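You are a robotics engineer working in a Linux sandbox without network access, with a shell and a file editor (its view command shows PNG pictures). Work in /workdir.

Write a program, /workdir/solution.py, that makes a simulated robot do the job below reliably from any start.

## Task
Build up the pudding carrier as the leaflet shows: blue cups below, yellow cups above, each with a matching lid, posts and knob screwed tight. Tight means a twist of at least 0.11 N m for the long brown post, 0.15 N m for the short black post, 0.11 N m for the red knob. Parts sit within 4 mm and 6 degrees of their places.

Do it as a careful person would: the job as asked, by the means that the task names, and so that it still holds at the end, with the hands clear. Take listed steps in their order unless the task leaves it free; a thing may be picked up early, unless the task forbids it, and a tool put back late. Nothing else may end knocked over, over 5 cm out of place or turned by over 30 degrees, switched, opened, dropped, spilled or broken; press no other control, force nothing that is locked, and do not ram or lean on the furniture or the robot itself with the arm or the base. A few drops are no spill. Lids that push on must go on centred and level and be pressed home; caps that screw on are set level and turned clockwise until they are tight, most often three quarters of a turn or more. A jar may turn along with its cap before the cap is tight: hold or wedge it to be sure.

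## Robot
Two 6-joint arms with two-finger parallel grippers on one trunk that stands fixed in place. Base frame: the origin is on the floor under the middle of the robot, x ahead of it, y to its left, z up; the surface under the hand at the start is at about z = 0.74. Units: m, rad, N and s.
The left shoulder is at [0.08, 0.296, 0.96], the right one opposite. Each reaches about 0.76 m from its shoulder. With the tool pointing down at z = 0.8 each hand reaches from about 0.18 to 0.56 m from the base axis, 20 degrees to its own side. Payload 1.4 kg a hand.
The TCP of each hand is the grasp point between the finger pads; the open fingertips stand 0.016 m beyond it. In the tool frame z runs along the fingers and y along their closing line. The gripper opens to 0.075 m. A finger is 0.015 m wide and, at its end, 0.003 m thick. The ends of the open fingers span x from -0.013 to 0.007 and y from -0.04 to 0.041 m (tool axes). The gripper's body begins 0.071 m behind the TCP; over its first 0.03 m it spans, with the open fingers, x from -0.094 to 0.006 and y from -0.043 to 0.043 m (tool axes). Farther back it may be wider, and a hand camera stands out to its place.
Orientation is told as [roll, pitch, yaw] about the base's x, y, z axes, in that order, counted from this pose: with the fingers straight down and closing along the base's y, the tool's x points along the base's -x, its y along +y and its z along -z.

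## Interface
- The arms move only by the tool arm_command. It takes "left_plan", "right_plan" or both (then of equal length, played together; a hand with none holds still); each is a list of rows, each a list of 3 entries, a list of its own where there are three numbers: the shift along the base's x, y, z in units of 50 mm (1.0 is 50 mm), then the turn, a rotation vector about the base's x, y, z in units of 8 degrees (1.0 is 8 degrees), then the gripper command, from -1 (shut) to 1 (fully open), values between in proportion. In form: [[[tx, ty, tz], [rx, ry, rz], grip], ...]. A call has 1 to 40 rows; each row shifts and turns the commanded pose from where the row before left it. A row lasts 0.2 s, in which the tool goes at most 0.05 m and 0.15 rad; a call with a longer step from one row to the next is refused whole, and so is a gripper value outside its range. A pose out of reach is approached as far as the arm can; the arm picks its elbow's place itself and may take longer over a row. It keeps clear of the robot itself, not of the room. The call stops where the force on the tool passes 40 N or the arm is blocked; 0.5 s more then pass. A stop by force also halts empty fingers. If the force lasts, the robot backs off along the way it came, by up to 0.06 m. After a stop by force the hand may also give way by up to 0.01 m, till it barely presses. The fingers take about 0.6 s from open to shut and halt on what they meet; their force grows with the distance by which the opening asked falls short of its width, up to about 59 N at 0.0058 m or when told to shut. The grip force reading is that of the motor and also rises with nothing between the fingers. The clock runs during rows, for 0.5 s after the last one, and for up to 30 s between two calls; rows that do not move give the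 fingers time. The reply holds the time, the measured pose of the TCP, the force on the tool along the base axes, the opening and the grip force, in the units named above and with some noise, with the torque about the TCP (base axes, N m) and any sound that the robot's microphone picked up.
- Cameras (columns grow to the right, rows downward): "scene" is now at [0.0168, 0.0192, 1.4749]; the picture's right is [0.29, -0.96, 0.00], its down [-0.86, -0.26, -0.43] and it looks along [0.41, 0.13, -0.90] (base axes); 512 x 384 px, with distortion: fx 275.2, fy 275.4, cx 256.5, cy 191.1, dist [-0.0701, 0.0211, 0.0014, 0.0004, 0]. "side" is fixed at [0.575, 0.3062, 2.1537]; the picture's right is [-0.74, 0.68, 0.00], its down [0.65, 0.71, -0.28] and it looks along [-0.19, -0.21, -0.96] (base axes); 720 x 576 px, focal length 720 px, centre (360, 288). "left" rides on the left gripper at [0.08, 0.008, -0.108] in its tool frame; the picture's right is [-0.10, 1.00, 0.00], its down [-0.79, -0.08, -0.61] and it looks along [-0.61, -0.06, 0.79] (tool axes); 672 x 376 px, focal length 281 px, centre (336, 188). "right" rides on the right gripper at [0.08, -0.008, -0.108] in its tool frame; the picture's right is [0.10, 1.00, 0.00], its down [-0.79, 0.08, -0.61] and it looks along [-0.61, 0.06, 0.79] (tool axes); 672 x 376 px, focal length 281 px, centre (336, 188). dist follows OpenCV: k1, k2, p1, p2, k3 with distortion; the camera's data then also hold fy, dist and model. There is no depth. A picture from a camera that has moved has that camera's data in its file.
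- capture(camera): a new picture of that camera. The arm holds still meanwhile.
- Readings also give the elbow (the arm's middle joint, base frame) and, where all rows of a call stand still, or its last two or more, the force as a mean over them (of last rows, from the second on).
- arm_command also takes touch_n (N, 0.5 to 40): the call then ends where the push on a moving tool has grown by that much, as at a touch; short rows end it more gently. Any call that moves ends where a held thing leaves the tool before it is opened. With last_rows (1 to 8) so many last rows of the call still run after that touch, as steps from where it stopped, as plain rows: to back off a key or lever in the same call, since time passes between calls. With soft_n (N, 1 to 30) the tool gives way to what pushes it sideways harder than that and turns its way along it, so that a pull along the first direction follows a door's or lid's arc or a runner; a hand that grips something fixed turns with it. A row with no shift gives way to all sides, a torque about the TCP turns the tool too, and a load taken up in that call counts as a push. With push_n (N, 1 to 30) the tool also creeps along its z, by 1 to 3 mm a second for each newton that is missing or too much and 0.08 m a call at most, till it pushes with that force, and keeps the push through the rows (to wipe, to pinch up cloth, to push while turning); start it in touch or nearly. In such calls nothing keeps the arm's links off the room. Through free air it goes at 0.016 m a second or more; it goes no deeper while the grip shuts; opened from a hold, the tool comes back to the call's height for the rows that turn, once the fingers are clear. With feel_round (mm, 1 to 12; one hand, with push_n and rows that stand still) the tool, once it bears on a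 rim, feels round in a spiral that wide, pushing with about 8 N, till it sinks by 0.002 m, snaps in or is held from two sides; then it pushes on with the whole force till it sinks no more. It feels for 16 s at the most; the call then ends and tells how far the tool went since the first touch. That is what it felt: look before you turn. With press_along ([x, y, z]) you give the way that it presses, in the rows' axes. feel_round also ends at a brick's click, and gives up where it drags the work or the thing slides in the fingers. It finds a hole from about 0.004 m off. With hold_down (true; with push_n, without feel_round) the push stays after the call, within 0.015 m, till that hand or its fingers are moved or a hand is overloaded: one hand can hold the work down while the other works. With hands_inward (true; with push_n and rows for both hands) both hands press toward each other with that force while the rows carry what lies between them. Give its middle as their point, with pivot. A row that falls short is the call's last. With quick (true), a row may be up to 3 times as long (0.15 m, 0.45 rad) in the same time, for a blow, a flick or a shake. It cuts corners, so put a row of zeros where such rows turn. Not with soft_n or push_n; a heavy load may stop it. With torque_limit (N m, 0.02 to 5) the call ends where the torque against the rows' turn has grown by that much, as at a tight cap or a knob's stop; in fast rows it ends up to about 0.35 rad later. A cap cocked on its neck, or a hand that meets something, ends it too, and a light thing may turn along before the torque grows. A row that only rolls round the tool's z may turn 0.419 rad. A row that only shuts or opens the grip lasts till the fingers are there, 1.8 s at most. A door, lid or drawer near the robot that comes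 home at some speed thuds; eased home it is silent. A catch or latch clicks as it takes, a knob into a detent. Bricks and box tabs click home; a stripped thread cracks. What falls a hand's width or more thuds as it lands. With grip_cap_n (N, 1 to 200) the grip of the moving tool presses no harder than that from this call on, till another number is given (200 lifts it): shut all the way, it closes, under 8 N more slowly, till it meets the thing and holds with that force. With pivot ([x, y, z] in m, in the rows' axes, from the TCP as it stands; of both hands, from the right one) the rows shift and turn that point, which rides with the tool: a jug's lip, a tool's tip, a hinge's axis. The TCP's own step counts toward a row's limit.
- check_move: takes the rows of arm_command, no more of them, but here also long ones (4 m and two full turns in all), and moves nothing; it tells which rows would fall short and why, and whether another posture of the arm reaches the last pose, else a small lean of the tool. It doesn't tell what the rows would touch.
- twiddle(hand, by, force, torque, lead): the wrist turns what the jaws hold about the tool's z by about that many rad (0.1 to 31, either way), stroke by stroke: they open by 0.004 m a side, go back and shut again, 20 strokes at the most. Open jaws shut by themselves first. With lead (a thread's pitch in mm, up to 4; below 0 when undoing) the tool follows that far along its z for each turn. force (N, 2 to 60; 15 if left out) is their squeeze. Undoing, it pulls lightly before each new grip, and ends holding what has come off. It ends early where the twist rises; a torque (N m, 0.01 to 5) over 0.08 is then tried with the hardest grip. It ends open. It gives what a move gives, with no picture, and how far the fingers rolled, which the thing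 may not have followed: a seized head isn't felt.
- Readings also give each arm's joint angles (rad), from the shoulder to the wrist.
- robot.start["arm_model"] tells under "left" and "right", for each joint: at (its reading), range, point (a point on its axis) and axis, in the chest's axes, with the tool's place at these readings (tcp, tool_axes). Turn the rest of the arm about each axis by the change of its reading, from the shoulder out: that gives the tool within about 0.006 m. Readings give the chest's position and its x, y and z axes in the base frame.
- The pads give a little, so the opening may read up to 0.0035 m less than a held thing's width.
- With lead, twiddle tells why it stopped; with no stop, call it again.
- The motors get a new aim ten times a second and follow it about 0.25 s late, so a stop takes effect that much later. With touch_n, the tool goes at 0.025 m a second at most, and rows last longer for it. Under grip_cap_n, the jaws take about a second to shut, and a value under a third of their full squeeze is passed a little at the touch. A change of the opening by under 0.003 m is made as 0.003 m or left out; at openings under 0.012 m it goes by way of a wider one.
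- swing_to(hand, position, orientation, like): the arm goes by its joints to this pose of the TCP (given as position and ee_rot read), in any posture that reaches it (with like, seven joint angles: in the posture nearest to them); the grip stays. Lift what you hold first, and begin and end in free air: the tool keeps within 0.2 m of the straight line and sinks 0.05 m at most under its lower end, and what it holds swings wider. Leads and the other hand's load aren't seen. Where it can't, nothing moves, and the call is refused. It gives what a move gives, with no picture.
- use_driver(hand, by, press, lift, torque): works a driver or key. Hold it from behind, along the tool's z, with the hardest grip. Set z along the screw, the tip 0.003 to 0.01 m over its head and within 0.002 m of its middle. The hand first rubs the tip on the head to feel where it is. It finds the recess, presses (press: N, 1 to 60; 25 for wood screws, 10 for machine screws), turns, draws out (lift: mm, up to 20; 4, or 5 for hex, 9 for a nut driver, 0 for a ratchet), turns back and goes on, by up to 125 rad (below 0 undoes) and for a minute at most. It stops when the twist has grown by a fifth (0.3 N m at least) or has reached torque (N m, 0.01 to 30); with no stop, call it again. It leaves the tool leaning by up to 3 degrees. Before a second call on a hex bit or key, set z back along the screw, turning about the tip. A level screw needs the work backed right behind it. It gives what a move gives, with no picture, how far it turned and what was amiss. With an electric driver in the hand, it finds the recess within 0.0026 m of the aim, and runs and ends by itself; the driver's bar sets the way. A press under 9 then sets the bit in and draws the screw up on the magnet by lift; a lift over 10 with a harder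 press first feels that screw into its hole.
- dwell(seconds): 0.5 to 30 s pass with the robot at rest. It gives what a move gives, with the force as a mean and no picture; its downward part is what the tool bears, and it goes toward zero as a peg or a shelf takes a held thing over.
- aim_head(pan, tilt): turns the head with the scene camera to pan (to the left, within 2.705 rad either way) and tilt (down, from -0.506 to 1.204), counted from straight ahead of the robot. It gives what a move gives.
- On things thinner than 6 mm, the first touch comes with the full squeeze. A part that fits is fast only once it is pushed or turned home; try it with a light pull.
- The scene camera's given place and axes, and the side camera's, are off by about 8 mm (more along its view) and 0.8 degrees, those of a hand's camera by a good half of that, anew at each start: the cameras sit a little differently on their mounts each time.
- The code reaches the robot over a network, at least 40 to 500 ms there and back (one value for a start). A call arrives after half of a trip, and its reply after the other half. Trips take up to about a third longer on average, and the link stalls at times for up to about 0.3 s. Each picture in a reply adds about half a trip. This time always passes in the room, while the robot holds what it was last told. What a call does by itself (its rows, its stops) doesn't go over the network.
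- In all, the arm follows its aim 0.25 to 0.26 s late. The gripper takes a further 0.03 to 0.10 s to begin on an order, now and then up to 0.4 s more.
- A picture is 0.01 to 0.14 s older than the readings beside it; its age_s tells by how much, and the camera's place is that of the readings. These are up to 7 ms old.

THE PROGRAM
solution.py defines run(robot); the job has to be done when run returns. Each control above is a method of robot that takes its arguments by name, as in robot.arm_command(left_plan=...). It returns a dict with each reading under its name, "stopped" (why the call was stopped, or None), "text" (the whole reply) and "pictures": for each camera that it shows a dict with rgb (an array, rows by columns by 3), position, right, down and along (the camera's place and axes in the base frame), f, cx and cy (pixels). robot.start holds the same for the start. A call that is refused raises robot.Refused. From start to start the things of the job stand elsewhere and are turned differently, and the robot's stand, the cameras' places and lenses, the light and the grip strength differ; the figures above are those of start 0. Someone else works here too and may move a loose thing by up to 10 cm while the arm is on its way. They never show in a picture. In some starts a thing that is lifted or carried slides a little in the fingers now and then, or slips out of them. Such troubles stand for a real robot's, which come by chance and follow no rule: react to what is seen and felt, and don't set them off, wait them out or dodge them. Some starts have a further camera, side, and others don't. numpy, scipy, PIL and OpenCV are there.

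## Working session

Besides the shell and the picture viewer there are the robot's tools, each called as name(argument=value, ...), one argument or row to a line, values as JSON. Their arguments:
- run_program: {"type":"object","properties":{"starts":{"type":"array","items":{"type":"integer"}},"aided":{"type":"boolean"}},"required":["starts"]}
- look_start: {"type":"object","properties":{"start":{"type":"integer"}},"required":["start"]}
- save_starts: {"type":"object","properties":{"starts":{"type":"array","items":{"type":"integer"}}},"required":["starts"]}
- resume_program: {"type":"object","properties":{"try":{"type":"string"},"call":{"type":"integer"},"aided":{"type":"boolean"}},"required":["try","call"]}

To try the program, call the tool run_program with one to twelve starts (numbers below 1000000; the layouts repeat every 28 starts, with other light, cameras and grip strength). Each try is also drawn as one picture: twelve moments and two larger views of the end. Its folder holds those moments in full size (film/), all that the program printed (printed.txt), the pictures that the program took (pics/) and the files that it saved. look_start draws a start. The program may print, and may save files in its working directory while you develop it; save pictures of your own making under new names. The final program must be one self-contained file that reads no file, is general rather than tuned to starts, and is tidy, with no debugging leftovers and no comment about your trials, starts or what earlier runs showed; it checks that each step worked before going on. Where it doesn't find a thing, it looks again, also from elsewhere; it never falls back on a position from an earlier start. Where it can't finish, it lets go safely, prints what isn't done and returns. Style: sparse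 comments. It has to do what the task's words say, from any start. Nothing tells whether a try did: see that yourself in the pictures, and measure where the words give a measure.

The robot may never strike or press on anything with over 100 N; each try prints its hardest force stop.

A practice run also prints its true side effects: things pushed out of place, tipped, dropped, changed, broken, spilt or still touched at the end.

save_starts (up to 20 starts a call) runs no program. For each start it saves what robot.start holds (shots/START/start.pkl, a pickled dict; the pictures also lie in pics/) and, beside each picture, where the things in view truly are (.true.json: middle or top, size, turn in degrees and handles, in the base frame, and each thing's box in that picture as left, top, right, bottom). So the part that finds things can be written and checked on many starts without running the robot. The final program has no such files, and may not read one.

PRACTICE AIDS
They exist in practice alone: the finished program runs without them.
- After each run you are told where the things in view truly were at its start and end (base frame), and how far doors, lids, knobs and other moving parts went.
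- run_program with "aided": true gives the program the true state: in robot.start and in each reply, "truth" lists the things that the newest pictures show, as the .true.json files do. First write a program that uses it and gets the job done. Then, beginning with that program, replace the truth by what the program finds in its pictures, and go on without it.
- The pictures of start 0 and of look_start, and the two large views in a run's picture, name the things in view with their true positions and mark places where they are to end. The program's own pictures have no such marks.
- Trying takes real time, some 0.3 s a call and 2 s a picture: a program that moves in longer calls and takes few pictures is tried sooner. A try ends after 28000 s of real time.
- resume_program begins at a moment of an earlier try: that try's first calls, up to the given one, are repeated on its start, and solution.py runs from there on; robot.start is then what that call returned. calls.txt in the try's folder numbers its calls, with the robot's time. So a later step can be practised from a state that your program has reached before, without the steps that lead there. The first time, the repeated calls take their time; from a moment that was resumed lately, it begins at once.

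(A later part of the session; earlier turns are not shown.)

```bash
cd /workdir; cat src/see.py; cat src/move.py
```

```text
from body import *


def soft(x):
    return 1 / (1 + np.exp(-np.clip(x, -30, 30)))


def paint_planes(rgb):
    """How well each pixel matches each paint, from 0 to 1."""
    log = np.log(cv2.GaussianBlur(rgb, (0, 0), 0.5) + 8)
    a, b, light = log[..., 0] - log[..., 1], log[..., 1] - log[..., 2], log.max(2)
    blue = soft(-(a + b + 0.1) / 0.07)
    grey, lit = soft((0.4 - a - b) / 0.07) * (1 - blue), soft((light - 4.15) / 0.1)
    yellowish, reddish = soft((0.3 + 0.25 * b - a) / 0.04), soft((0.42 * a - b) / 0.04)
    return {BLUE: blue, YELLOW: soft((b - 0.72) / 0.07) * yellowish, RED: soft((a - 0.55) / 0.06) * reddish,
            BROWN: soft((a - 0.55) / 0.04) * (1 - reddish) * (1 - yellowish),
            WHITE: soft((0.45 - a - b) / 0.05) * (1 - blue) * soft((light - 4.5) / 0.1),
            PUDDING: soft((0.75 - a - b) / 0.07) * (1 - blue) * lit,
            BLACK: grey * (1 - lit), STEEL: grey * lit, DARK: (5.6 - light) * 0.8}


class Edges:
    """Points X on a model's edges, with their pixels, normals, weights and the paints on either side."""

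    def __init__(self, X, uv, normal, depth, weight, paints, tag=None):
        self.X, self.uv, self.normal, self.depth, self.weight, self.paints, self.tag = X, uv, normal, depth, weight, paints, tag


class Fit:
    """A pose in the camera's frame with the information H and the pull g that the edges give about it."""

    def __init__(self, T, H, g, edges, miss):
        self.T, self.H, self.g, self.edges, self.miss = T, H, g, edges, miss
        hits = np.minimum(2 * edges.match, 1) * np.exp(-0.5 * (miss / 0.9) ** 2)
        self.count = edges.weight.sum()
        self.share = hits @ edges.weight / self.count


class View:
    def __init__(self, picture, lens):
        self.lens, self.rgb = lens, picture["rgb"].astype(np.float32)
        self.planes = paint_planes(self.rgb)
        self.cover = np.full(self.rgb.shape[:2], 9, np.float32)

    def add_cover(self, blocks, grow):
        """Notes the depth of the robot's own parts, given as (block, pose in the camera's frame), grown by some pixels."""
        depth = np.full(self.cover[::2, ::2].shape, 9, np.float32)
        for block, T in blocks:
            X = apply(T, block.points)
            if X[:, 2].max() > 0.02:
                window = tuple(slice(s.start // 2, (s.stop + 1) // 2) for s in self.lens.window(X))
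                rays = self.lens.grid[::2, ::2][window]
                if rays.size:
                    depth[window] = np.minimum(depth[window], block.cast(inv(T)[:3, 3], rays @ T[:3, :3].astype(np.float32)))
        depth = depth.repeat(2, 0).repeat(2, 1)[:self.cover.shape[0], :self.cover.shape[1]]
        self.cover = np.minimum(self.cover, cv2.erode(depth, cv2.getStructuringElement(cv2.MORPH_ELLIPSE, (2 * grow + 1,) * 2)))

    def free(self, uv, depth):
        return (sample(self.cover, uv, cv2.INTER_NEAREST) > depth) & self.lens.inside(uv, 1)

    def project(self, T, X, tangents):
        C = apply(T, X)
        uv = self.lens.pixels(C)
        run = self.lens.pixels(C + 1e-4 * tangents @ T[:3, :3].T) - uv
        weight = np.minimum(1, np.linalg.norm(run, axis=1) * C[:, 2] / (1e-4 * self.lens.f[0]))
        return uv, unit(run)[:, ::-1] * [1, -1], C[:, 2], weight

    def edges(self, shape, T, others=()):
        step = 3 * max(apply(T, shape.middle)[2], 0.08) / self.lens.f[0]
        rows = shape.contours(inv(T)[:3, 3], step)
        seen = self.project(T, rows[:, :3], rows[:, 3:6])
        keep = (seen[2] > 0.03) & self.lens.inside(seen[0]) & self.free(seen[0], seen[2])
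        rows, (uv, normal, depth, weight) = rows[keep], (a[keep] for a in seen)
        rays = self.lens.rays(np.r_[uv - 0.6 * normal, uv + 0.6 * normal])
        hit, paints, owner = (a.reshape(2, -1) for a in cast_all([(shape, T), *others], rays))
        plain = paints[0] == paints[1]
        keep = (hit.min(0) > depth - 0.004) & ((owner == 0) & (hit < depth + 0.008)).any(0)
        keep &= ~plain | (paints[0] != NOTHING) & (hit.max(0) > hit.min(0) + 0.005)
        weight = weight * np.where(plain | np.isin(paints, (NOTHING, STEEL, WHITE)).all(0), 0.4, 1)
        return Edges(rows[keep, :3], uv[keep], normal[keep], depth[keep], weight[keep], paints[:, keep], rows[keep, 6])

    def finger_edges(self, width, T):
        X, tangents, inward = finger_outline(width)
        uv, normal, depth, weight = self.project(T, X, tangents)
        normal *= -np.sign(((self.lens.pixels(apply(T, X + 1e-4 * inward)) - uv) * normal).sum(1))[:, None]
        return Edges(X, uv, normal, 0 * depth, weight, np.outer([DARK, NOTHING], np.ones(len(X), int)))

    def search(self, edges, span):
        """Finds for each point the edge in the picture that has the right paints, within span pixels."""
        steps = np.arange(-span - 3, span + 3.1, 0.5)
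        points = edges.uv[:, None] + steps[:, None] * edges.normal[:, None]
        level, plain = np.zeros(points.shape[:2], np.float32), edges.paints[0] == edges.paints[1]
        for paint in set(np.unique(edges.paints)) - {NOTHING} | {DARK}:
            sign = (edges.paints[0] == paint).astype(np.float32) - (edges.paints[1] == paint) + 2.5 * (plain & (paint == DARK))
            if sign.any():
                level[sign != 0] += sign[sign != 0, None] * sample(self.planes[paint], points[sign != 0])
        fall = cv2.filter2D(level, -1, np.array([[1, 1, 1, 0, -1, -1, -1]], np.float32) / 3) * self.free(points, edges.depth[:, None])
        fall[plain] = np.abs(fall[plain])
        best = ((fall + 0.05) * np.exp(-0.5 * (steps / (span + 0.5)) ** 2) * (np.abs(steps) <= span)).argmax(1)
        offset, fine = steps[best], np.arange(-2.5, 2.6, 0.5)
        for _ in range(2):
            strip = sample(self.rgb, edges.uv[:, None] + (offset[:, None] + fine)[..., None] * edges.normal[:, None])
            contrast = strip[:, 8] - strip[:, 2]
            slope = np.maximum(np.einsum("nsc,nc->ns", strip[:, 2:] - strip[:, :-2], unit(contrast)), 0)
            slope = slope ** 2 * np.exp(-0.5 * (fine[1:-1] / 1.3) ** 2)
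            offset = offset + slope @ fine[1:-1] / (slope.sum(1) + 1e-6)
        edges.found = edges.uv + offset[:, None] * edges.normal
        edges.match = np.clip((fall[np.arange(len(best)), best] - 0.1) / 0.3, 0, 1)
        edges.trust = np.maximum(edges.match, 0.3 * (span <= 2)) * np.clip(np.linalg.norm(contrast, axis=1) / 20, 0, 1)

    def misses(self, edges, T):
        C = apply(T, edges.X)
        g = edges.normal * self.lens.f / C[:, 2:]
        g = np.c_[g, -(g * C[:, :2]).sum(1) / C[:, 2]] @ T[:3, :3]
        return ((edges.found - self.lens.pixels(C)) * edges.normal).sum(1), np.c_[g, np.cross(edges.X, g)]

    def fit(self, outline, prior, spread, spans, T=None):
        """The likeliest pose of a model whose edges outline(T) gives, from a prior pose with covariance spread."""
        T = prior if T is None else T
        for span in spans:
            edges = outline(T)
            if edges.weight.sum() < 6:
                return None
            self.search(edges, span)
            for last in (False, False, True):
                miss, J = self.misses(edges, T)
                w = edges.trust * edges.weight / ((1 + (miss / (0.3 * span + 0.2)) ** 2) * (0.5 + span / 6)) ** 2
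                H, g = J.T @ (w[:, None] * J), J.T @ (w * miss)
                if not last:
                    T = nudged(prior, spread @ np.linalg.solve(np.eye(6) + H @ spread, g + H @ between(prior, T)))
        return Fit(T, H, g, edges, miss)

    def render(self, shape, T, others=(), margin=0, stride=1):
        """The window round a thing, the paints that show of it there, and where nothing else is expected."""
        corners = apply(T, box((-shape.radius, shape.radius), (-shape.radius, shape.radius), (0, shape.height)))
        window = tuple(slice(s.start, s.stop, stride) for s in self.lens.window(corners, margin))
        rays = self.lens.grid[window]
        depth, paint, owner = (a.reshape(rays.shape[:2]) for a in cast_all([(shape, T), *others], rays.reshape(-1, 3)))
        own = (owner == 0) & (depth < self.cover[window])
        return window, paint * own, (owner < 0) & (self.cover[window] > 8)

    def likeness(self, kind, T, others):
        """The share of a thing's pixels that have its paints, less the same paint spilling round it."""
        pixels = self.lens.f[0] * kind.shape.radius / max(apply(T, kind.shape.middle)[2], 0.05)
        window, paint, empty = self.render(kind.shape, T, others, 8, int(pixels / 14) + 1)
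        if (paint > 0).sum() < 12:
            return 0.0
        paints = [p for p in np.unique(paint) if p not in (NOTHING, STEEL)] or [kind.paint]
        weights = np.array([min((paint == p).sum(), 30) + 1 for p in paints])
        shares = [self.planes[p][window][paint == p].sum() / max((paint == p).sum(), 1) for p in paints]
        match = np.exp(np.log(np.add(shares, 0.01)) @ weights / weights.sum())
        near, far = (cv2.dilate((paint > 0).astype(np.uint8), np.ones((k, k))) > 0 for k in (3, 9))
        band = far & ~near & empty
        spill, paper = (self.planes[p][window][band].sum() / (band.sum() + 10) for p in (kind.paint, WHITE))
        return match - 0.7 * spill - 3 * max(paper - 0.55, 0)

    def slide(self, shape, T, span, planes=None):
        """Shifts a thing in the picture by up to span pixels to where its paints fit best; gives pose and score."""
        middle = apply(T, shape.middle)
        stride = int(self.lens.f[0] * shape.reach / max(middle[2], 0.05) / 18) + 1
        uv = self.lens.pixels(apply(T, box((-shape.radius, shape.radius), (-shape.radius, shape.radius), (0, shape.height))))
        low, high = np.maximum(uv.min(0) - 2 * stride, -span), np.minimum(uv.max(0) + 2 * stride, self.lens.size + span)
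        if (high < low + 3 * stride).any():
            return T, 0.0
        n = int(np.ceil(span / stride))
        grid = np.stack(np.meshgrid(*(np.arange(a - n * stride, b + n * stride, stride) for a, b in zip(low, high))), -1)
        inner = grid[n:-n, n:-n]
        paint = cast_all([(shape, T)], self.lens.rays(inner.reshape(-1, 2)))[1].reshape(inner.shape[:2])
        free, score, total = self.free(grid, middle[2]), np.zeros((2 * n + 1,) * 2), 1e-9
        for p in set(np.unique(paint)) - {NOTHING, STEEL}:
            weight = 0.3 if p in (WHITE, PUDDING) else 1
            seen = (sample((planes or self.planes)[p], grid) - 0.4) * free
            score += weight * cv2.matchTemplate(seen, cv2.GaussianBlur((paint == p).astype(np.float32), (0, 0), 0.8), cv2.TM_CCORR)
            total += weight * (paint == p).sum()
        y, x = np.unravel_index(score.argmax(), score.shape)
        target = self.lens.rays(self.lens.pixels(middle) + stride * np.array([x - n, y - n]))
        return pose(exp_rot(np.cross(unit(middle), unit(target)))) @ T, score.max() * (stride * middle[2] / self.lens.f[0]) ** 2
from world import *

MAX_OPENING = 0.075
DEADBAND = np.array([3.6, 13.4, 6.9, 5.7, 5.4, 5.3]) / 1000
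SCATTER = np.array([2, 4, 5, 4, 3, 3]) / 1000
STIFFNESS = np.array([80, 80, 80, 10, 10, 10])
JOINT_SETS = [np.flatnonzero(chosen) for chosen in itertools.product((0, 1), repeat=6) if any(chosen)]
BRISK, GENTLE, SLOW = (0.04, 0.135), (0.014, 0.06), (0.005, 0.03)


class Setback(Exception):
    """A step went wrong; the job looks again and goes on from what it sees."""


class Drive:
    """Moves one arm. aim is where its motors pull to; friction holds each joint within DEADBAND of that.
    load is the upward force that the tool is to give, to bear a weight or, below 0, to press."""

    def __init__(self, robot, world, hand):
        self.robot, self.world, self.hand, self.arm = robot, world, hand, world.arms[hand]
        self.aim, self.doubt, self.grip = read_joints(robot.start, hand), spread_of(0.003, 0.008), 1.0
        self.load = 0.0
        self.note(robot.start)

    def note(self, reply):
        self.reply, q = reply, read_joints(reply, self.hand)
        self.world.move_arm(self.hand, q, self.aim - q, reply[self.hand + "_grip_width"])

    def strain(self, q):
        return jacobian(self.hand, q)[..., 2, :] * self.load / STIFFNESS

    def send(self, aims, rests=0, touching=False, expect=(), **options):
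        """Plays a list of aims as rows; gives why it stopped, if it did, and one of the words in expect tells of it."""
        aims = [self.aim, *(within_limits(aim, 0.012) for aim in aims)]
        aims = np.array(aims + aims[-1:] * rests)
        T, rows = fk(self.hand, aims), []
        for step in np.round([offset(A, B) for A, B in zip(T, T[1:])], 7):
            parts = int(max(np.linalg.norm(step[:3]) / 0.049, np.linalg.norm(step[3:]) / 0.147)) + 1
            rows += [[(step[:3] / 0.05 / parts).tolist(), (step[3:] / DEGREE / 8 / parts).tolist(), self.grip]] * parts
        for start in range(0, len(rows), 40):
            reply = self.robot.arm_command(**{self.hand + "_plan": rows[start:start + 40]}, **options)
            stopped = reply["stopped"] or next((key for key in reply if "out of reach" in key), None)
            if stopped:
                break
        q, free = read_joints(reply, self.hand), True
        if stopped:
            self.aim, self.doubt = q, spread_of(0.003, 0.012)
        else:
            travel = np.abs(offset(T[0], T[-1]))
            self.aim = aims[-1]
            self.doubt = self.doubt + spread_of(0.0003 + 0.004 * travel[:3].max(), 0.0007 + 0.002 * travel[3:].max())
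            if not touching and bend_of(q) > 0.2:
                free = self.correct_aim(q, np.sign(self.aim - aims[max(len(aims) - rests - 4, 0)]))
        self.note(reply)
        other = self.world.arms[other_than(self.hand)]
        self.world.move_arm(other.hand, read_joints(reply, other.hand), other.lag, other.width)
        if stopped and not any(word in stopped for word in expect):
            raise Setback(f"the {self.hand} arm stopped: {stopped}")
        if not free:
            raise Setback(f"the {self.hand} arm has run into something")
        return stopped

    def correct_aim(self, q, way):
        """The commanded pose is never told, but a joint that has moved trails it by its friction; tells whether the arm is free."""
        moved = (q - self.arm.q) * way > 0.004
        miss, A = q + moved * way * DEADBAND + self.strain(q) - self.aim, np.linalg.inv(jacobian(self.hand, (q + self.aim) / 2))
        S = A @ self.doubt @ A.T + np.diag(np.where(moved, SCATTER, 2 * DEADBAND) ** 2)
        if miss @ np.linalg.solve(S, miss) > 60:
            self.robot.note("aim", miss=miss, moved=moved, step=0 * miss, nis=miss @ np.linalg.solve(S, miss))  #dev
            self.doubt = self.doubt + spread_of(0.004, 0.012)
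            return False
        gain = self.doubt @ A.T @ np.linalg.inv(S)
        step, T = gain @ miss, fk(self.hand, self.aim)
        aim, room = ik(self.hand, pose(exp_rot(step[3:]) @ T[:3, :3], T[:3, 3] + step[:3]))
        if room > 0:
            self.aim, self.doubt = aim, self.doubt - gain @ A @ self.doubt
        self.robot.note("aim", miss=miss, moved=moved, step=step, nis=miss @ np.linalg.solve(S, miss))  #dev
        return True

    def aims(self, path, speed, lead):
        """Aims that take the joints along a path with an easy start and end, ahead of it by their friction."""
        T = fk(self.hand, path)
        steps = np.maximum(np.linalg.norm(np.diff(T[:, :3, 3], axis=0), axis=1) / speed[0],
                           np.linalg.norm(log_rot(T[1:, :3, :3] @ T[:-1, :3, :3].swapaxes(1, 2)), axis=1) / speed[1])
        done = np.r_[0, np.cumsum(steps + 1e-9)]
        count = int(done[-1] + 1.5) + (done[-1] > 3)
        pace = np.minimum(1, np.minimum(np.arange(1, count + 1) / 2, np.arange(count, 0, -1) / 2.5))
        at = np.r_[0, np.cumsum(pace)] / pace.sum() * done[-1]
        qs, out = np.stack([np.interp(at, done, path[:, j]) for j in range(6)], 1), []
        for a, b, strain in zip(qs, qs[1:], self.strain(qs[1:])):
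            lead = np.clip(lead + (b - a) / 0.002 * DEADBAND, -DEADBAND, DEADBAND)
            out.append(b + lead + strain)
        return out

    def follow(self, *paths, speed=BRISK, **options):
        aims = [self.aim]
        for path in paths:
            aims += self.aims(path, speed, np.clip(aims[-1] - path[0] - self.strain(path[0]), -DEADBAND, DEADBAND))
        return self.send(aims[1:], **options)

    def straight(self, T):
        """Readings along the tool's straight line to T, or None where the arm can't follow it."""
        q, room = self.arm.joints(line(self.arm.tool, T, 12))
        return q if room[1:].min() >= min(room[0], 0.005) else None

    def go(self, T, speed=GENTLE, **options):
        path = self.straight(T)
        if path is None:
            raise Setback(f"the {self.hand} arm can't reach that far")
        return self.follow(path, speed=speed, **options)

    def home_in(self, T, point=(0, 0, 0), within=(0.0015, 0.0015, 0.0015), tries=4):
        """Nudges the arm till a point of the tool is where it would be with the tool at T; gives what is left."""
        last, scale = np.zeros(6), np.r_[within, 0.025, 0.025, 0.025]
        for attempt in range(tries + 1):
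            here = apply(self.arm.tool, point)
            left = np.r_[apply(T, point) - here, offset(self.arm.tool, T)[3:]]
            if attempt == tries or np.linalg.norm((left / scale).reshape(2, 3), axis=1).max() < 1:
                return left[:3]
            if np.linalg.norm(left[:3]) > 0.008 or np.linalg.norm(left[3:]) > 0.05:
                self.go(T)
                continue
            J, before = (np.c_[np.cross(self.arm.axes, here - self.arm.points), self.arm.axes] / scale).T, self.arm.q
            step = self.surest_step(J, left / scale)
            way = np.sign(step)
            aim = np.where(way == 0, self.aim, before + step + way * DEADBAND * 0.9 + self.strain(before))
            stuck = (way == last) & (way != 0)
            self.send([np.where(stuck, way * np.maximum(way * aim, way * self.aim + np.maximum(np.abs(step), 0.002) * 0.8), aim)], expect=["reach"])
            self.robot.note("nudge", step=step, got=self.arm.q - before, lead=self.aim - self.arm.q, stuck=stuck, left=left[:3], q=before, within=within, after=apply(T, point) - apply(self.arm.tool, point))  #dev
            last = way * (way * (self.arm.q - before) < 0.4 * np.abs(step))

    @staticmethod
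    def surest_step(J, error):
        """Joints stick and slip, so each one that is moved adds scatter: the step uses as few as pay."""
        best, least = None, np.inf
        for joints in JOINT_SETS:
            A, step = J[:, joints], np.zeros(6)
            step[joints] = np.linalg.solve(A.T @ A + np.eye(len(joints)) / 0.04 ** 2, A.T @ error)
            cost = ((J @ step - error) ** 2).sum() + 0.5 * ((A * SCATTER[joints]) ** 2).sum() + (step ** 2).sum() / 0.04 ** 2
            if cost < least:
                best, least = step, cost
        return best

    def press(self, force):
        """Leans straight down on what the hand holds; 0 ends that."""
        self.load = -force
        self.send([self.arm.q + self.strain(self.arm.q)], 1, touching=True, expect=[""])

    @property
    def opening(self):
        return (self.grip + 1) / 2 * MAX_OPENING

    def set_grip(self, grip, rests, **options):
        self.grip, self.doubt = grip, self.doubt + spread_of([0, 0, 0.001], 0)
        self.send([], rests, touching=True, **options)

    def open(self, width):
        if self.load:
            self.press(0)
        self.set_grip(float(np.clip(2 * width / MAX_OPENING - 1, -1, 1)), 1, expect=[""])

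    def close(self, force):
        self.set_grip(-1.0, 2, grip_cap_n=force)
        return self.arm.width
```

```bash
cd /workdir; cat src/world.py
```

```text
from see import *

STAND = box((-0.2, 0.162), (-0.43, 0.43), (0.6, 0.865))
WORK_AREA = np.array([(0.14, -0.64, 0.72), (0.8, 0.64, 0.85)])
DEGREE = np.pi / 180

# How a joint's true angle differs from its reading (mrad, mean and spread): an offset, sag per N m,
# backlash by the last direction, wind-up per 10 mrad of lag, and a part that drifts as the arm moves.
BEND_MEAN = np.array([[0, 0, 0, -20, 0, 0], [0, 0.8, 0, 5.5, 10, 0], [-1, -0.1, -0.2, -0.3, -0.7, -0.5],
                      [-3, -0.4, -0.2, -0.1, -1, -0.3], [0] * 6]) / 1000
BEND_SPREAD = np.array([[20, 20, 20, 45, 30, 30], [0, 1.2, 1.5, 5, 6, 3], [1] * 6, [2, 1, 1, 1, 1, 1], [1, 1, 1, 1.5, 1.5, 1.5]]) / 1000


def spread_of(shift, turn):
    return np.diag(np.r_[np.ones(3) * shift, np.ones(3) * turn] ** 2)


def tilt_of(T):
    return np.arccos(np.clip(T[..., 2, 2], -1, 1))


class Node:
    """An estimated pose T, in the room or riding on a parent, with six slots in the filter's state."""

    def __init__(self, T, slot, parent=None):
        self.T, self.slot, self.parent = T, slot, parent

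    @property
    def pose(self):
        return self.T if self.parent is None else self.parent.pose @ self.T

    def twists(self, size):
        J = np.zeros((6, size)) if self.parent is None else self.parent.twists(size)
        J[:, self.slot] = adjoint(self.pose)
        return J


class Thing(Node):
    def __init__(self, kind, T, slot):
        super().__init__(T, slot)
        self.kind, self.shape = kind, kind.shape
        self.sightings, self.seen_at, self.settled, self.fit = 0, -1, False, None
        self.taken_from, self.held_width = None, None

    @property
    def placed(self):
        return isinstance(self.parent, Thing)

    @property
    def held(self):
        return isinstance(self.parent, ArmModel)

    @property
    def middle(self):
        return apply(self.pose, self.shape.middle)


class ArmModel:
    """Where an arm truly is, given its readings."""

    def __init__(self, hand, world):
        self.hand, self.bend, self.slot = hand, BEND_MEAN.copy(), world.allot(np.diag(BEND_SPREAD.ravel() ** 2))
        self.shoulder = pose(None, (0.06, 0.3 * SIDE[hand], SHOULDER_Z))
        self.root = Node(self.shoulder, world.allot(spread_of(0.006, 0.009)))
        self.camera = Node(camera_mount(hand), world.allot(spread_of([0.003, 0.003, 0.006], 0.006)), self)
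        self.q, self.way, self.lag, self.width = None, np.zeros(6), np.zeros(6), 0.075

    @property
    def placement(self):
        return self.root.T @ inv(self.shoulder)

    @property
    def pose(self):
        return self.tool

    def joints(self, T):
        """The readings at which the tool truly has the poses T, and the room to the joints' limits."""
        return ik(self.hand, inv(self.placement) @ T, self.error)

    def tools(self, q):
        return self.placement @ fk(self.hand, q + self.error)

    def refresh(self):
        self.load = np.array([np.ones(6), gravity_torques(self.hand, self.q), self.way, 100 * np.clip(self.lag, -0.02, 0.02), np.ones(6)])
        self.error = (self.bend * self.load).sum(0)
        points, axes, T = chain(self.hand, self.q + self.error)
        self.points, self.axes, self.tool = apply(self.placement, points), axes @ self.root.T[:3, :3].T, self.placement @ T

    def twists(self, size):
        J = self.root.twists(size)
        J[:, self.slot] = np.tile(np.c_[np.cross(self.points, self.axes), self.axes].T, len(self.load)) * self.load.ravel()
        return J

    def blocks(self):
        ends = apply(self.placement, link_ends(self.hand, self.q + self.error))
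        links = [(Block(rod(a, b, r + 0.008)), np.eye(4)) for a, b, r in zip(ends, ends[1:], LINK_RADII)]
        return hand_blocks(self.tool, self.width), links


class World:
    """One Kalman filter over the arms' errors, the cameras' mounts and the poses of all things."""

    def __init__(self):
        self.P, self.things, self.spare, self.lenses, self.clock = np.zeros((0, 0)), [], [], {}, 0
        self.arms = {hand: ArmModel(hand, self) for hand in SIDE}
        self.head, self.head_given = Node(np.eye(4), self.allot(spread_of(0.008, 0.012))), np.eye(4)

    def allot(self, spread):
        if self.spare:
            slot = self.spare.pop()
            self.P[slot], self.P[:, slot] = 0, 0
        else:
            slot = slice(len(self.P), len(self.P) + len(spread))
            self.P = np.pad(self.P, (0, len(spread)))
        self.P[slot, slot] = spread
        return slot

    def of(self, name):
        return [t for t in self.things if t.kind.name == name]

    def forget(self, thing):
        self.things.remove(thing)
        self.spare.append(thing.slot)

    def loosen(self, node, shift, turn):
        self.P[node.slot, node.slot] += spread_of(shift, turn)

    def reset(self, thing, T, spread):
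        self.P[thing.slot], self.P[:, thing.slot] = 0, 0
        self.P[thing.slot, thing.slot] = spread
        thing.T, thing.settled = T, False

    def spread(self, node, frame=None):
        """The covariance of a node's pose in its own axes, relative to another node or to the room."""
        A = self.relative(node, frame)
        return A @ self.P @ A.T

    def relative(self, node, frame):
        J = node.twists(len(self.P)) - (0 if frame is None else frame.twists(len(self.P)))
        return adjoint(inv(node.pose)) @ J

    def hand_over(self, thing, parent):
        """Lets a thing ride on an arm or on another thing, or with None stand in the room."""
        T, F = thing.pose, np.eye(len(self.P))
        F[thing.slot] = self.relative(thing, parent)
        self.P = F @ self.P @ F.T
        thing.parent, thing.T, thing.settled = parent, T if parent is None else inv(parent.pose) @ T, False

    def move_arm(self, hand, q, lag, width):
        arm = self.arms[hand]
        if arm.q is not None:
            step = q - arm.q
            arm.way = np.clip(arm.way + np.sign(step) * np.maximum(np.abs(step) - 0.002, 0) / 0.002, -1, 1)
            keep = np.exp(-np.linalg.norm(step) / 0.6 - np.minimum(np.abs(step), 0.02) * 2)
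            drift = slice(arm.slot.stop - 6, arm.slot.stop)
            arm.bend[-1] *= keep
            self.P[drift] *= keep[:, None]
            self.P[:, drift] *= keep
            self.P[drift, drift] += np.diag((1 - keep ** 2) * BEND_SPREAD[-1] ** 2)
        arm.q, arm.lag, arm.width = q, lag, width
        arm.refresh()

    def shift(self, dx):
        for arm in self.arms.values():
            arm.bend += dx[arm.slot].reshape(arm.bend.shape)
        for node in [self.head, *self.things, *(n for arm in self.arms.values() for n in (arm.root, arm.camera))]:
            node.T = nudged(node.T, dx[node.slot])
        for arm in self.arms.values():
            arm.refresh()

    def measure(self, node, frame, T, H, g=0, noise=0):
        """Takes in that node has the pose T in frame, with information H, pull g and an added covariance."""
        total = np.zeros(len(self.P))
        for _ in range(3):
            A = self.relative(node, frame)
            gain = self.P @ A.T @ np.linalg.inv(np.eye(6) + H @ (A @ self.P @ A.T + noise))
            expected = node.pose if frame is None else inv(frame.pose) @ node.pose
            step = gain @ (g + H @ (between(expected, T) + A @ total)) - total
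            self.shift(step)
            total += step
            if np.abs(step).max() < 0.004:
                break
        self.P -= gain @ H @ A @ self.P
        self.P = (self.P + self.P.T) / 2

    def pin(self, node, frame, T, spreads):
        """Takes in that node is at T in frame, as far as the six spreads tell; its turn about its own axis stays."""
        now = node.pose if frame is None else inv(frame.pose) @ node.pose
        turn = inv(T) @ now
        self.measure(node, frame, T @ pose(rot(2, np.arctan2(turn[1, 0], turn[0, 0]))), np.diag(np.power(spreads, -2.0)))

    def settle(self, thing):
        """A thing that stands nearly upright and nearly on the board or table does so exactly."""
        T, spread = thing.pose, np.sqrt(np.diag(self.spread(thing)))
        level = min((BOARD, TABLE), key=lambda z: abs(z - T[2, 3]))
        sure = spread[2] < 0.003 and spread[3:5].max() < 4 * DEGREE
        if sure and tilt_of(T) < 5 * DEGREE and abs(T[2, 3] - level) < 0.0035:
            self.pin(thing, None, pose(None, (*T[:2, 3], level)), [1, 1, 0.0006, 0.006, 0.006, 9])
            thing.settled = True

    def open_view(self, name, picture):
        if name not in self.lenses:
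            self.lenses[name] = Lens(picture)
        view = View(picture, self.lenses[name])
        if name in SIDE:
            arm = self.arms[name]
            view.camera = arm.camera
            if np.trace(self.P[arm.camera.slot, arm.camera.slot][:3, :3]) > 0.002 ** 2:
                self.find_mount(view, arm)
        else:
            view.camera, step = self.head, inv(self.head_given) @ given_camera(picture)
            self.head.T, self.head_given = self.head.T @ step, given_camera(picture)
            turn = np.linalg.norm(log_rot(step[:3, :3]))
            self.loosen(self.head, 0.0003 + 0.005 * min(turn, 1), 0.0005 + 0.008 * min(turn, 1))
        back = inv(view.camera.pose)
        view.add_cover([(Block(STAND), back)], 6)
        for hand, arm in self.arms.items():
            own, links = ([(block, back @ T) for block, T in blocks] for blocks in arm.blocks())
            if hand == name:
                view.add_cover(own[:len(FINGER_BLOCKS) + 2], 2)
            else:
                view.add_cover(own + links, 5)
        return view

    def find_mount(self, view, arm):
        """Measures how a camera sits on its hand from the outline of the fingers."""
        prior = inv(arm.camera.T)
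        edges = view.finger_edges(arm.width, prior)
        shifts = box(*(np.arange(-n, n + 1, 2) for n in (10, 10, 16))) / 1000
        uv, dark = view.lens.pixels(apply(prior, edges.X) + shifts[:, None]), cv2.GaussianBlur(view.planes[DARK], (0, 0), 1.5)
        step = np.clip(sample(dark, uv - 3 * edges.normal) - sample(dark, uv + 3 * edges.normal), -0.4, 0.4)
        fingers = Node(np.eye(4), slice(0, 0), arm)
        fingers.twists = arm.twists
        fit = view.fit(lambda T: view.finger_edges(arm.width, T), prior, self.spread(fingers, arm.camera), (6, 4, 3, 2, 2),
                       shifted(prior, shifts[step.mean(1).argmax()]))
        if fit and fit.share > 0.5:
            self.measure(fingers, arm.camera, fit.T, fit.H / 4, fit.g / 4, spread_of(0.0005, 0.002))

    def others(self, view, thing, T):
        """The other things that may overlap with one at T in the picture, as (shape, pose in the camera's frame)."""
        back, middle, out = inv(view.camera.pose), apply(T, thing.shape.middle), []
        for other in self.things:
            there = apply(back, other.middle)
            apart = np.arccos(np.clip(unit(middle) @ unit(there), -1, 1))
            if other is not thing and apart < 1.3 * (thing.shape.reach / np.linalg.norm(middle) + other.shape.reach / np.linalg.norm(there)) + 0.05:
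                out.append((other.shape, back @ other.pose))
        return out

    @staticmethod
    def view_noise(shape, T):
        """What a single view can't tell about a pose however many edges it shows, in the thing's own axes."""
        middle = apply(T, shape.middle)
        far, sight = np.linalg.norm(middle), unit(middle) @ T[:3, :3]
        noise = spread_of(0.0001 + 0.0009 * far, 0.0007 * far / shape.reach + 0.001)
        noise[:3, :3] += np.outer(sight, sight) * (0.002 * far + 0.0006 * far ** 2 / shape.reach) ** 2
        lever = adjoint(pose(None, shape.middle))
        return lever @ noise @ lever.T

    def attempt(self, view, thing, prior, spread, start=None):
        """Fits a thing in a view from a prior pose in the camera's frame; the fit gets a score from 0 to 1."""
        shape, T = thing.shape, prior if start is None else start
        far = max(np.linalg.norm(apply(T, shape.middle)), 0.05)
        doubt = view.lens.f[0] / far * np.sqrt(np.trace(spread[:3, :3]) + shape.reach ** 2 * np.trace(spread[3:5, 3:5]))
        size = view.lens.f[0] * shape.radius / far
        if start is None and doubt > 6:
            T = view.slide(shape, T, min(3 * doubt, 70))[0]
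        spans = [s for s in (12, 8, 5, 3) if s <= max(3, min(3 * doubt, 0.3 * size + 2))] + [2, 2]
        others = self.others(view, thing, T)
        fit = view.fit(lambda T: view.edges(shape, T, others), prior, spread + self.view_noise(shape, T), spans, T)
        if fit:
            fit.likeness = view.likeness(thing.kind, fit.T, others)
            fit.score, fit.size = 0.65 * fit.share + 0.35 * fit.likeness, size
        return fit

    def accept(self, view, thing, fit):
        self.measure(thing, view.camera, fit.T, fit.H / 3, fit.g / 3, self.view_noise(thing.shape, fit.T))
        if fit.size > 12 and fit.count > 25:
            thing.sightings, thing.seen_at, thing.fit = thing.sightings + 1, self.clock, fit
        if thing.parent is None and not (thing.settled or thing.kind.name == "base"):
            self.settle(thing)

    def showing(self, view, thing):
        """The share of a thing's outline that the view should show."""
        T = inv(view.camera.pose) @ thing.pose
        middle = apply(T, thing.shape.middle)
        if middle[2] < 0.03 or not view.lens.inside(view.lens.pixels(middle), -view.lens.f[0] * thing.shape.reach / middle[2]):
            return 0.0
        X = apply(T, thing.shape.contours(inv(T)[:3, 3], 0.006)[:, :3])
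        free = view.free(view.lens.pixels(X), X[:, 2]) & (X[:, 2] > 0.03)
        return (free & (cast_all(self.others(view, thing, T), X / np.maximum(X[:, 2:], 1e-3))[0] > X[:, 2] - 0.002)).mean()

    def track(self, view, thing):
        """Follows a known thing in a view. One that has plainly gone from its place is forgotten."""
        showing = self.showing(view, thing)
        if showing < (0.12 if thing.kind.folds else 0.3):
            return
        prior = inv(view.camera.pose) @ thing.pose
        spread = self.spread(thing, view.camera)
        fit = self.attempt(view, thing, prior, spread)
        score = fit.score if fit else 0
        if not (thing.sightings or thing.kind.folds or thing.parent):
            if fit and fit.size > 12 and showing > 0.55:
                view.doubtful.append((thing, score, fit.likeness))
            return
        if score < 0.72 and (fit is None or fit.size > 12):
            wide = spread_of([0.005, 0.005, 0], [0, 0, 8 * DEGREE]) if thing.kind.name == "base" else spread_of(0.005, 8 * DEGREE)
            second = self.attempt(view, thing, prior, spread + wide)
            if second and second.count > 25 and second.score > max(score + 0.12, 0.62):
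                self.P[thing.slot, thing.slot] += wide
                fit, score, thing.settled = second, second.score, False
        if score > 0.55:
            self.accept(view, thing, fit)
        elif showing > 0.55 and thing.parent is None and thing.kind.name != "base":
            view.doubtful.append((thing, score, view.likeness(thing.kind, prior, self.others(view, thing, prior))))

    def guesses(self, view, kind, uv):
        """The ways in which a thing may rest at a pixel, as (pose, spread)."""
        camera = view.camera.pose
        ray, out = camera[:3, :3] @ view.lens.rays(uv), []
        for rest in kind.rests:
            if rest == 0:
                ways = [(rot(2, a), BOARD - 0.003) for a in np.arange(4 if kind.folds else 1) * np.pi / 6]
                spread = spread_of([0.03, 0.03, 0.006], [0.05, 0.05, 0.3 * bool(kind.folds)])
            else:
                ways = [(rot(2, a) @ rot(1, rest), 0.748) for a in np.arange(12 if rest < 3 else 1) * np.pi / 6]
                spread = spread_of([0.03, 0.03, 0.006], [0.2, 0.2, 0])
            for R, level in ways:
                height = level - kind.shape.lowest(rest) + R[2] @ kind.shape.middle
                middle = camera[:3, 3] + ray * (height - camera[2, 3]) / ray[2]
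                T, S = pose(R, middle - R @ kind.shape.middle), spread.copy()
                S[:3, :3] = R.T @ S[:3, :3] @ R
                lever = adjoint(pose(None, kind.shape.middle))
                out.append((T, lever @ S @ lever.T, rest))
        return out

    def identify(self, view, kinds, uv, planes):
        """The best explanation of a patch of paint: (fit, thing, spread) or None."""
        back, tries = inv(view.camera.pose), []
        J = view.camera.twists(len(self.P))
        unsure = J @ self.P @ J.T
        for kind in kinds:
            ranked = []
            for T, spread, rest in self.guesses(view, kind, uv):
                span = view.lens.f[0] * kind.shape.reach / max(apply(back @ T, kind.shape.middle)[2], 0.05) * 0.7
                start, score = view.slide(kind.shape, back @ T, span, planes)
                ranked.append((score, rest, Thing(kind, T, None), spread, start))
            ranked.sort(key=lambda r: -r[0])
            tries += [r for r in ranked if r[1] == 0][:2] + [r for r in ranked if r[1] > 0][:4]
        best = None
        for _, rest, thing, spread, start in sorted(tries, key=lambda r: r[1] > 0):
            A = adjoint(inv(thing.T))
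            fit = self.attempt(view, thing, back @ thing.T, spread + A @ unsure @ A.T, start)
            if fit and fit.count > 14:
                there = view.camera.pose @ fit.T
                low = there[2, 3] + thing.shape.lowest(tilt_of(there))
                fit.rank = fit.score + 0.05 * np.log(fit.count) + 0.02 * (rest == 0) - 0.05 * (rest > 2)
                fit.rank -= 20 * max(abs(low - 0.747) - 0.018, 0) + 0.5 * max(abs(tilt_of(there) - rest) - 0.25, 0)
                if best is None or fit.rank > best[0].rank:
                    best = fit, thing, spread
                if fit.score > 0.9 and fit.size > 14:
                    break
        return best if best and best[0].score > 0.62 and best[0].likeness > 0.45 and best[0].rank > 0.78 else None

    def unexplained(self, view):
        """The pixels of the work area that show no known thing, and how many metres each spans."""
        camera = view.camera.pose
        rays = view.lens.grid @ camera[:3, :3].T.astype(np.float32)
        depth = (0.765 - camera[2, 3]) / np.minimum(rays[..., 2], -1e-3)
        spots = camera[:3, 3] + rays * depth[..., None]
        free = ((spots > WORK_AREA[0]) & (spots < WORK_AREA[1])).all(-1) & (view.cover > 8) & (depth < 1.1)
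        for thing in self.things:
            self.explain(view, thing, free)
        return free, depth / view.lens.f[0]

    @staticmethod
    def explain(view, thing, free):
        T = inv(view.camera.pose) @ thing.pose
        if apply(T, thing.shape.middle)[2] > 0.02:
            window, paint, empty = view.render(thing.shape, T, (), 4, 2)
            if empty.size:
                area = free[window[0].start:window[0].stop, window[1].start:window[1].stop]
                covered = cv2.dilate((~empty).astype(np.uint8), np.ones((3, 3))).repeat(2, 0).repeat(2, 1)
                area &= covered[:area.shape[0], :area.shape[1]] == 0

    def discover(self, view, kinds):
        free, scale = self.unexplained(view)
        for paint in dict.fromkeys(kind.paint for kind in kinds):
            group = [kind for kind in kinds if kind.paint == paint]
            radius = min(kind.shape.radius for kind in group)
            fresh, failures = free.copy(), 0
            while failures < 3 and fresh.any():
                size = max(int(radius / np.median(scale[fresh])), 2)
                mask = ((view.planes[paint] > 0.5) & fresh & free).astype(np.float32)
                dense = cv2.blur(cv2.blur(mask, (size + 1,) * 2), (size + 1,) * 2) * mask
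                y, x = np.unravel_index(dense.argmax(), dense.shape)
                if dense[y, x] < 0.25:
                    break
                planes = {p: np.where(free, plane, np.minimum(plane, 0.4)) for p, plane in view.planes.items()}
                found = self.identify(view, group, np.array([x, y], float), planes)
                if found and self.admit(view, *found):
                    self.explain(view, found[1], free)
                else:
                    failures += 1
                fresh &= np.hypot(*np.ogrid[-y:fresh.shape[0] - y, -x:fresh.shape[1] - x]) > (0.5 if found else 1.3) * size

    def admit(self, view, fit, thing, spread):
        middle = apply(view.camera.pose @ fit.T, thing.shape.middle)
        if box_distance(middle, *WORK_AREA) > 0 or any(t.shape.distance(apply(inv(t.pose), middle)) < 0.004 for t in self.things):
            return False
        if thing.kind.name == "base":
            thing.T, spread = pose(thing.T[:3, :3], (*thing.T[:2, 3], BOARD)), spread_of([0.03, 0.03, 1e-4], [1e-4, 1e-4, 0.3])
        thing.slot = self.allot(spread)
        self.things.append(thing)
        self.accept(view, thing, fit)
        return True

    def wanted(self):
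        """The kinds of which fewer things are known for sure than there are."""
        return [kind for kind in KINDS.values() if sum(t.sightings > 1 for t in self.of(kind.name)) < kind.count]

    def observe(self, name, picture, only=None):
        self.clock += 1
        view = self.open_view(name, picture)
        view.doubtful, eye = [], view.camera.pose[:3, 3]
        things = [t for t in self.things if only is None or t in only]
        for thing in sorted(things, key=lambda t: (t.kind.name != "base", not t.placed, np.linalg.norm(t.middle - eye) / t.shape.radius)):
            self.track(view, thing)
        for thing, score, likeness in view.doubtful:
            self.reconsider(view, thing, score, likeness)
        if only is None:
            self.discover(view, [kind for kind in self.wanted() if not (kind.folds and self.of(kind.name))])
        return view

    def reconsider(self, view, thing, score, likeness):
        """A thing doesn't look as expected: it lies another way, or it has gone."""
        self.things.remove(thing)
        kinds = [kind for kind in KINDS.values() if kind.paint == thing.kind.paint and kind.name != "base"]
        uv = view.lens.pixels(apply(inv(view.camera.pose), thing.middle))
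        free = self.unexplained(view)[0]
        planes = {p: np.where(free, plane, np.minimum(plane, 0.4)) for p, plane in view.planes.items()}
        found = self.identify(view, kinds, uv, planes)
        if (found and found[0].size > 12 and self.admit(view, *found)) or likeness < 0.1 or thing.sightings == 0 and score < 0.4:
            self.spare.append(thing.slot)
        else:
            self.things.append(thing)
```

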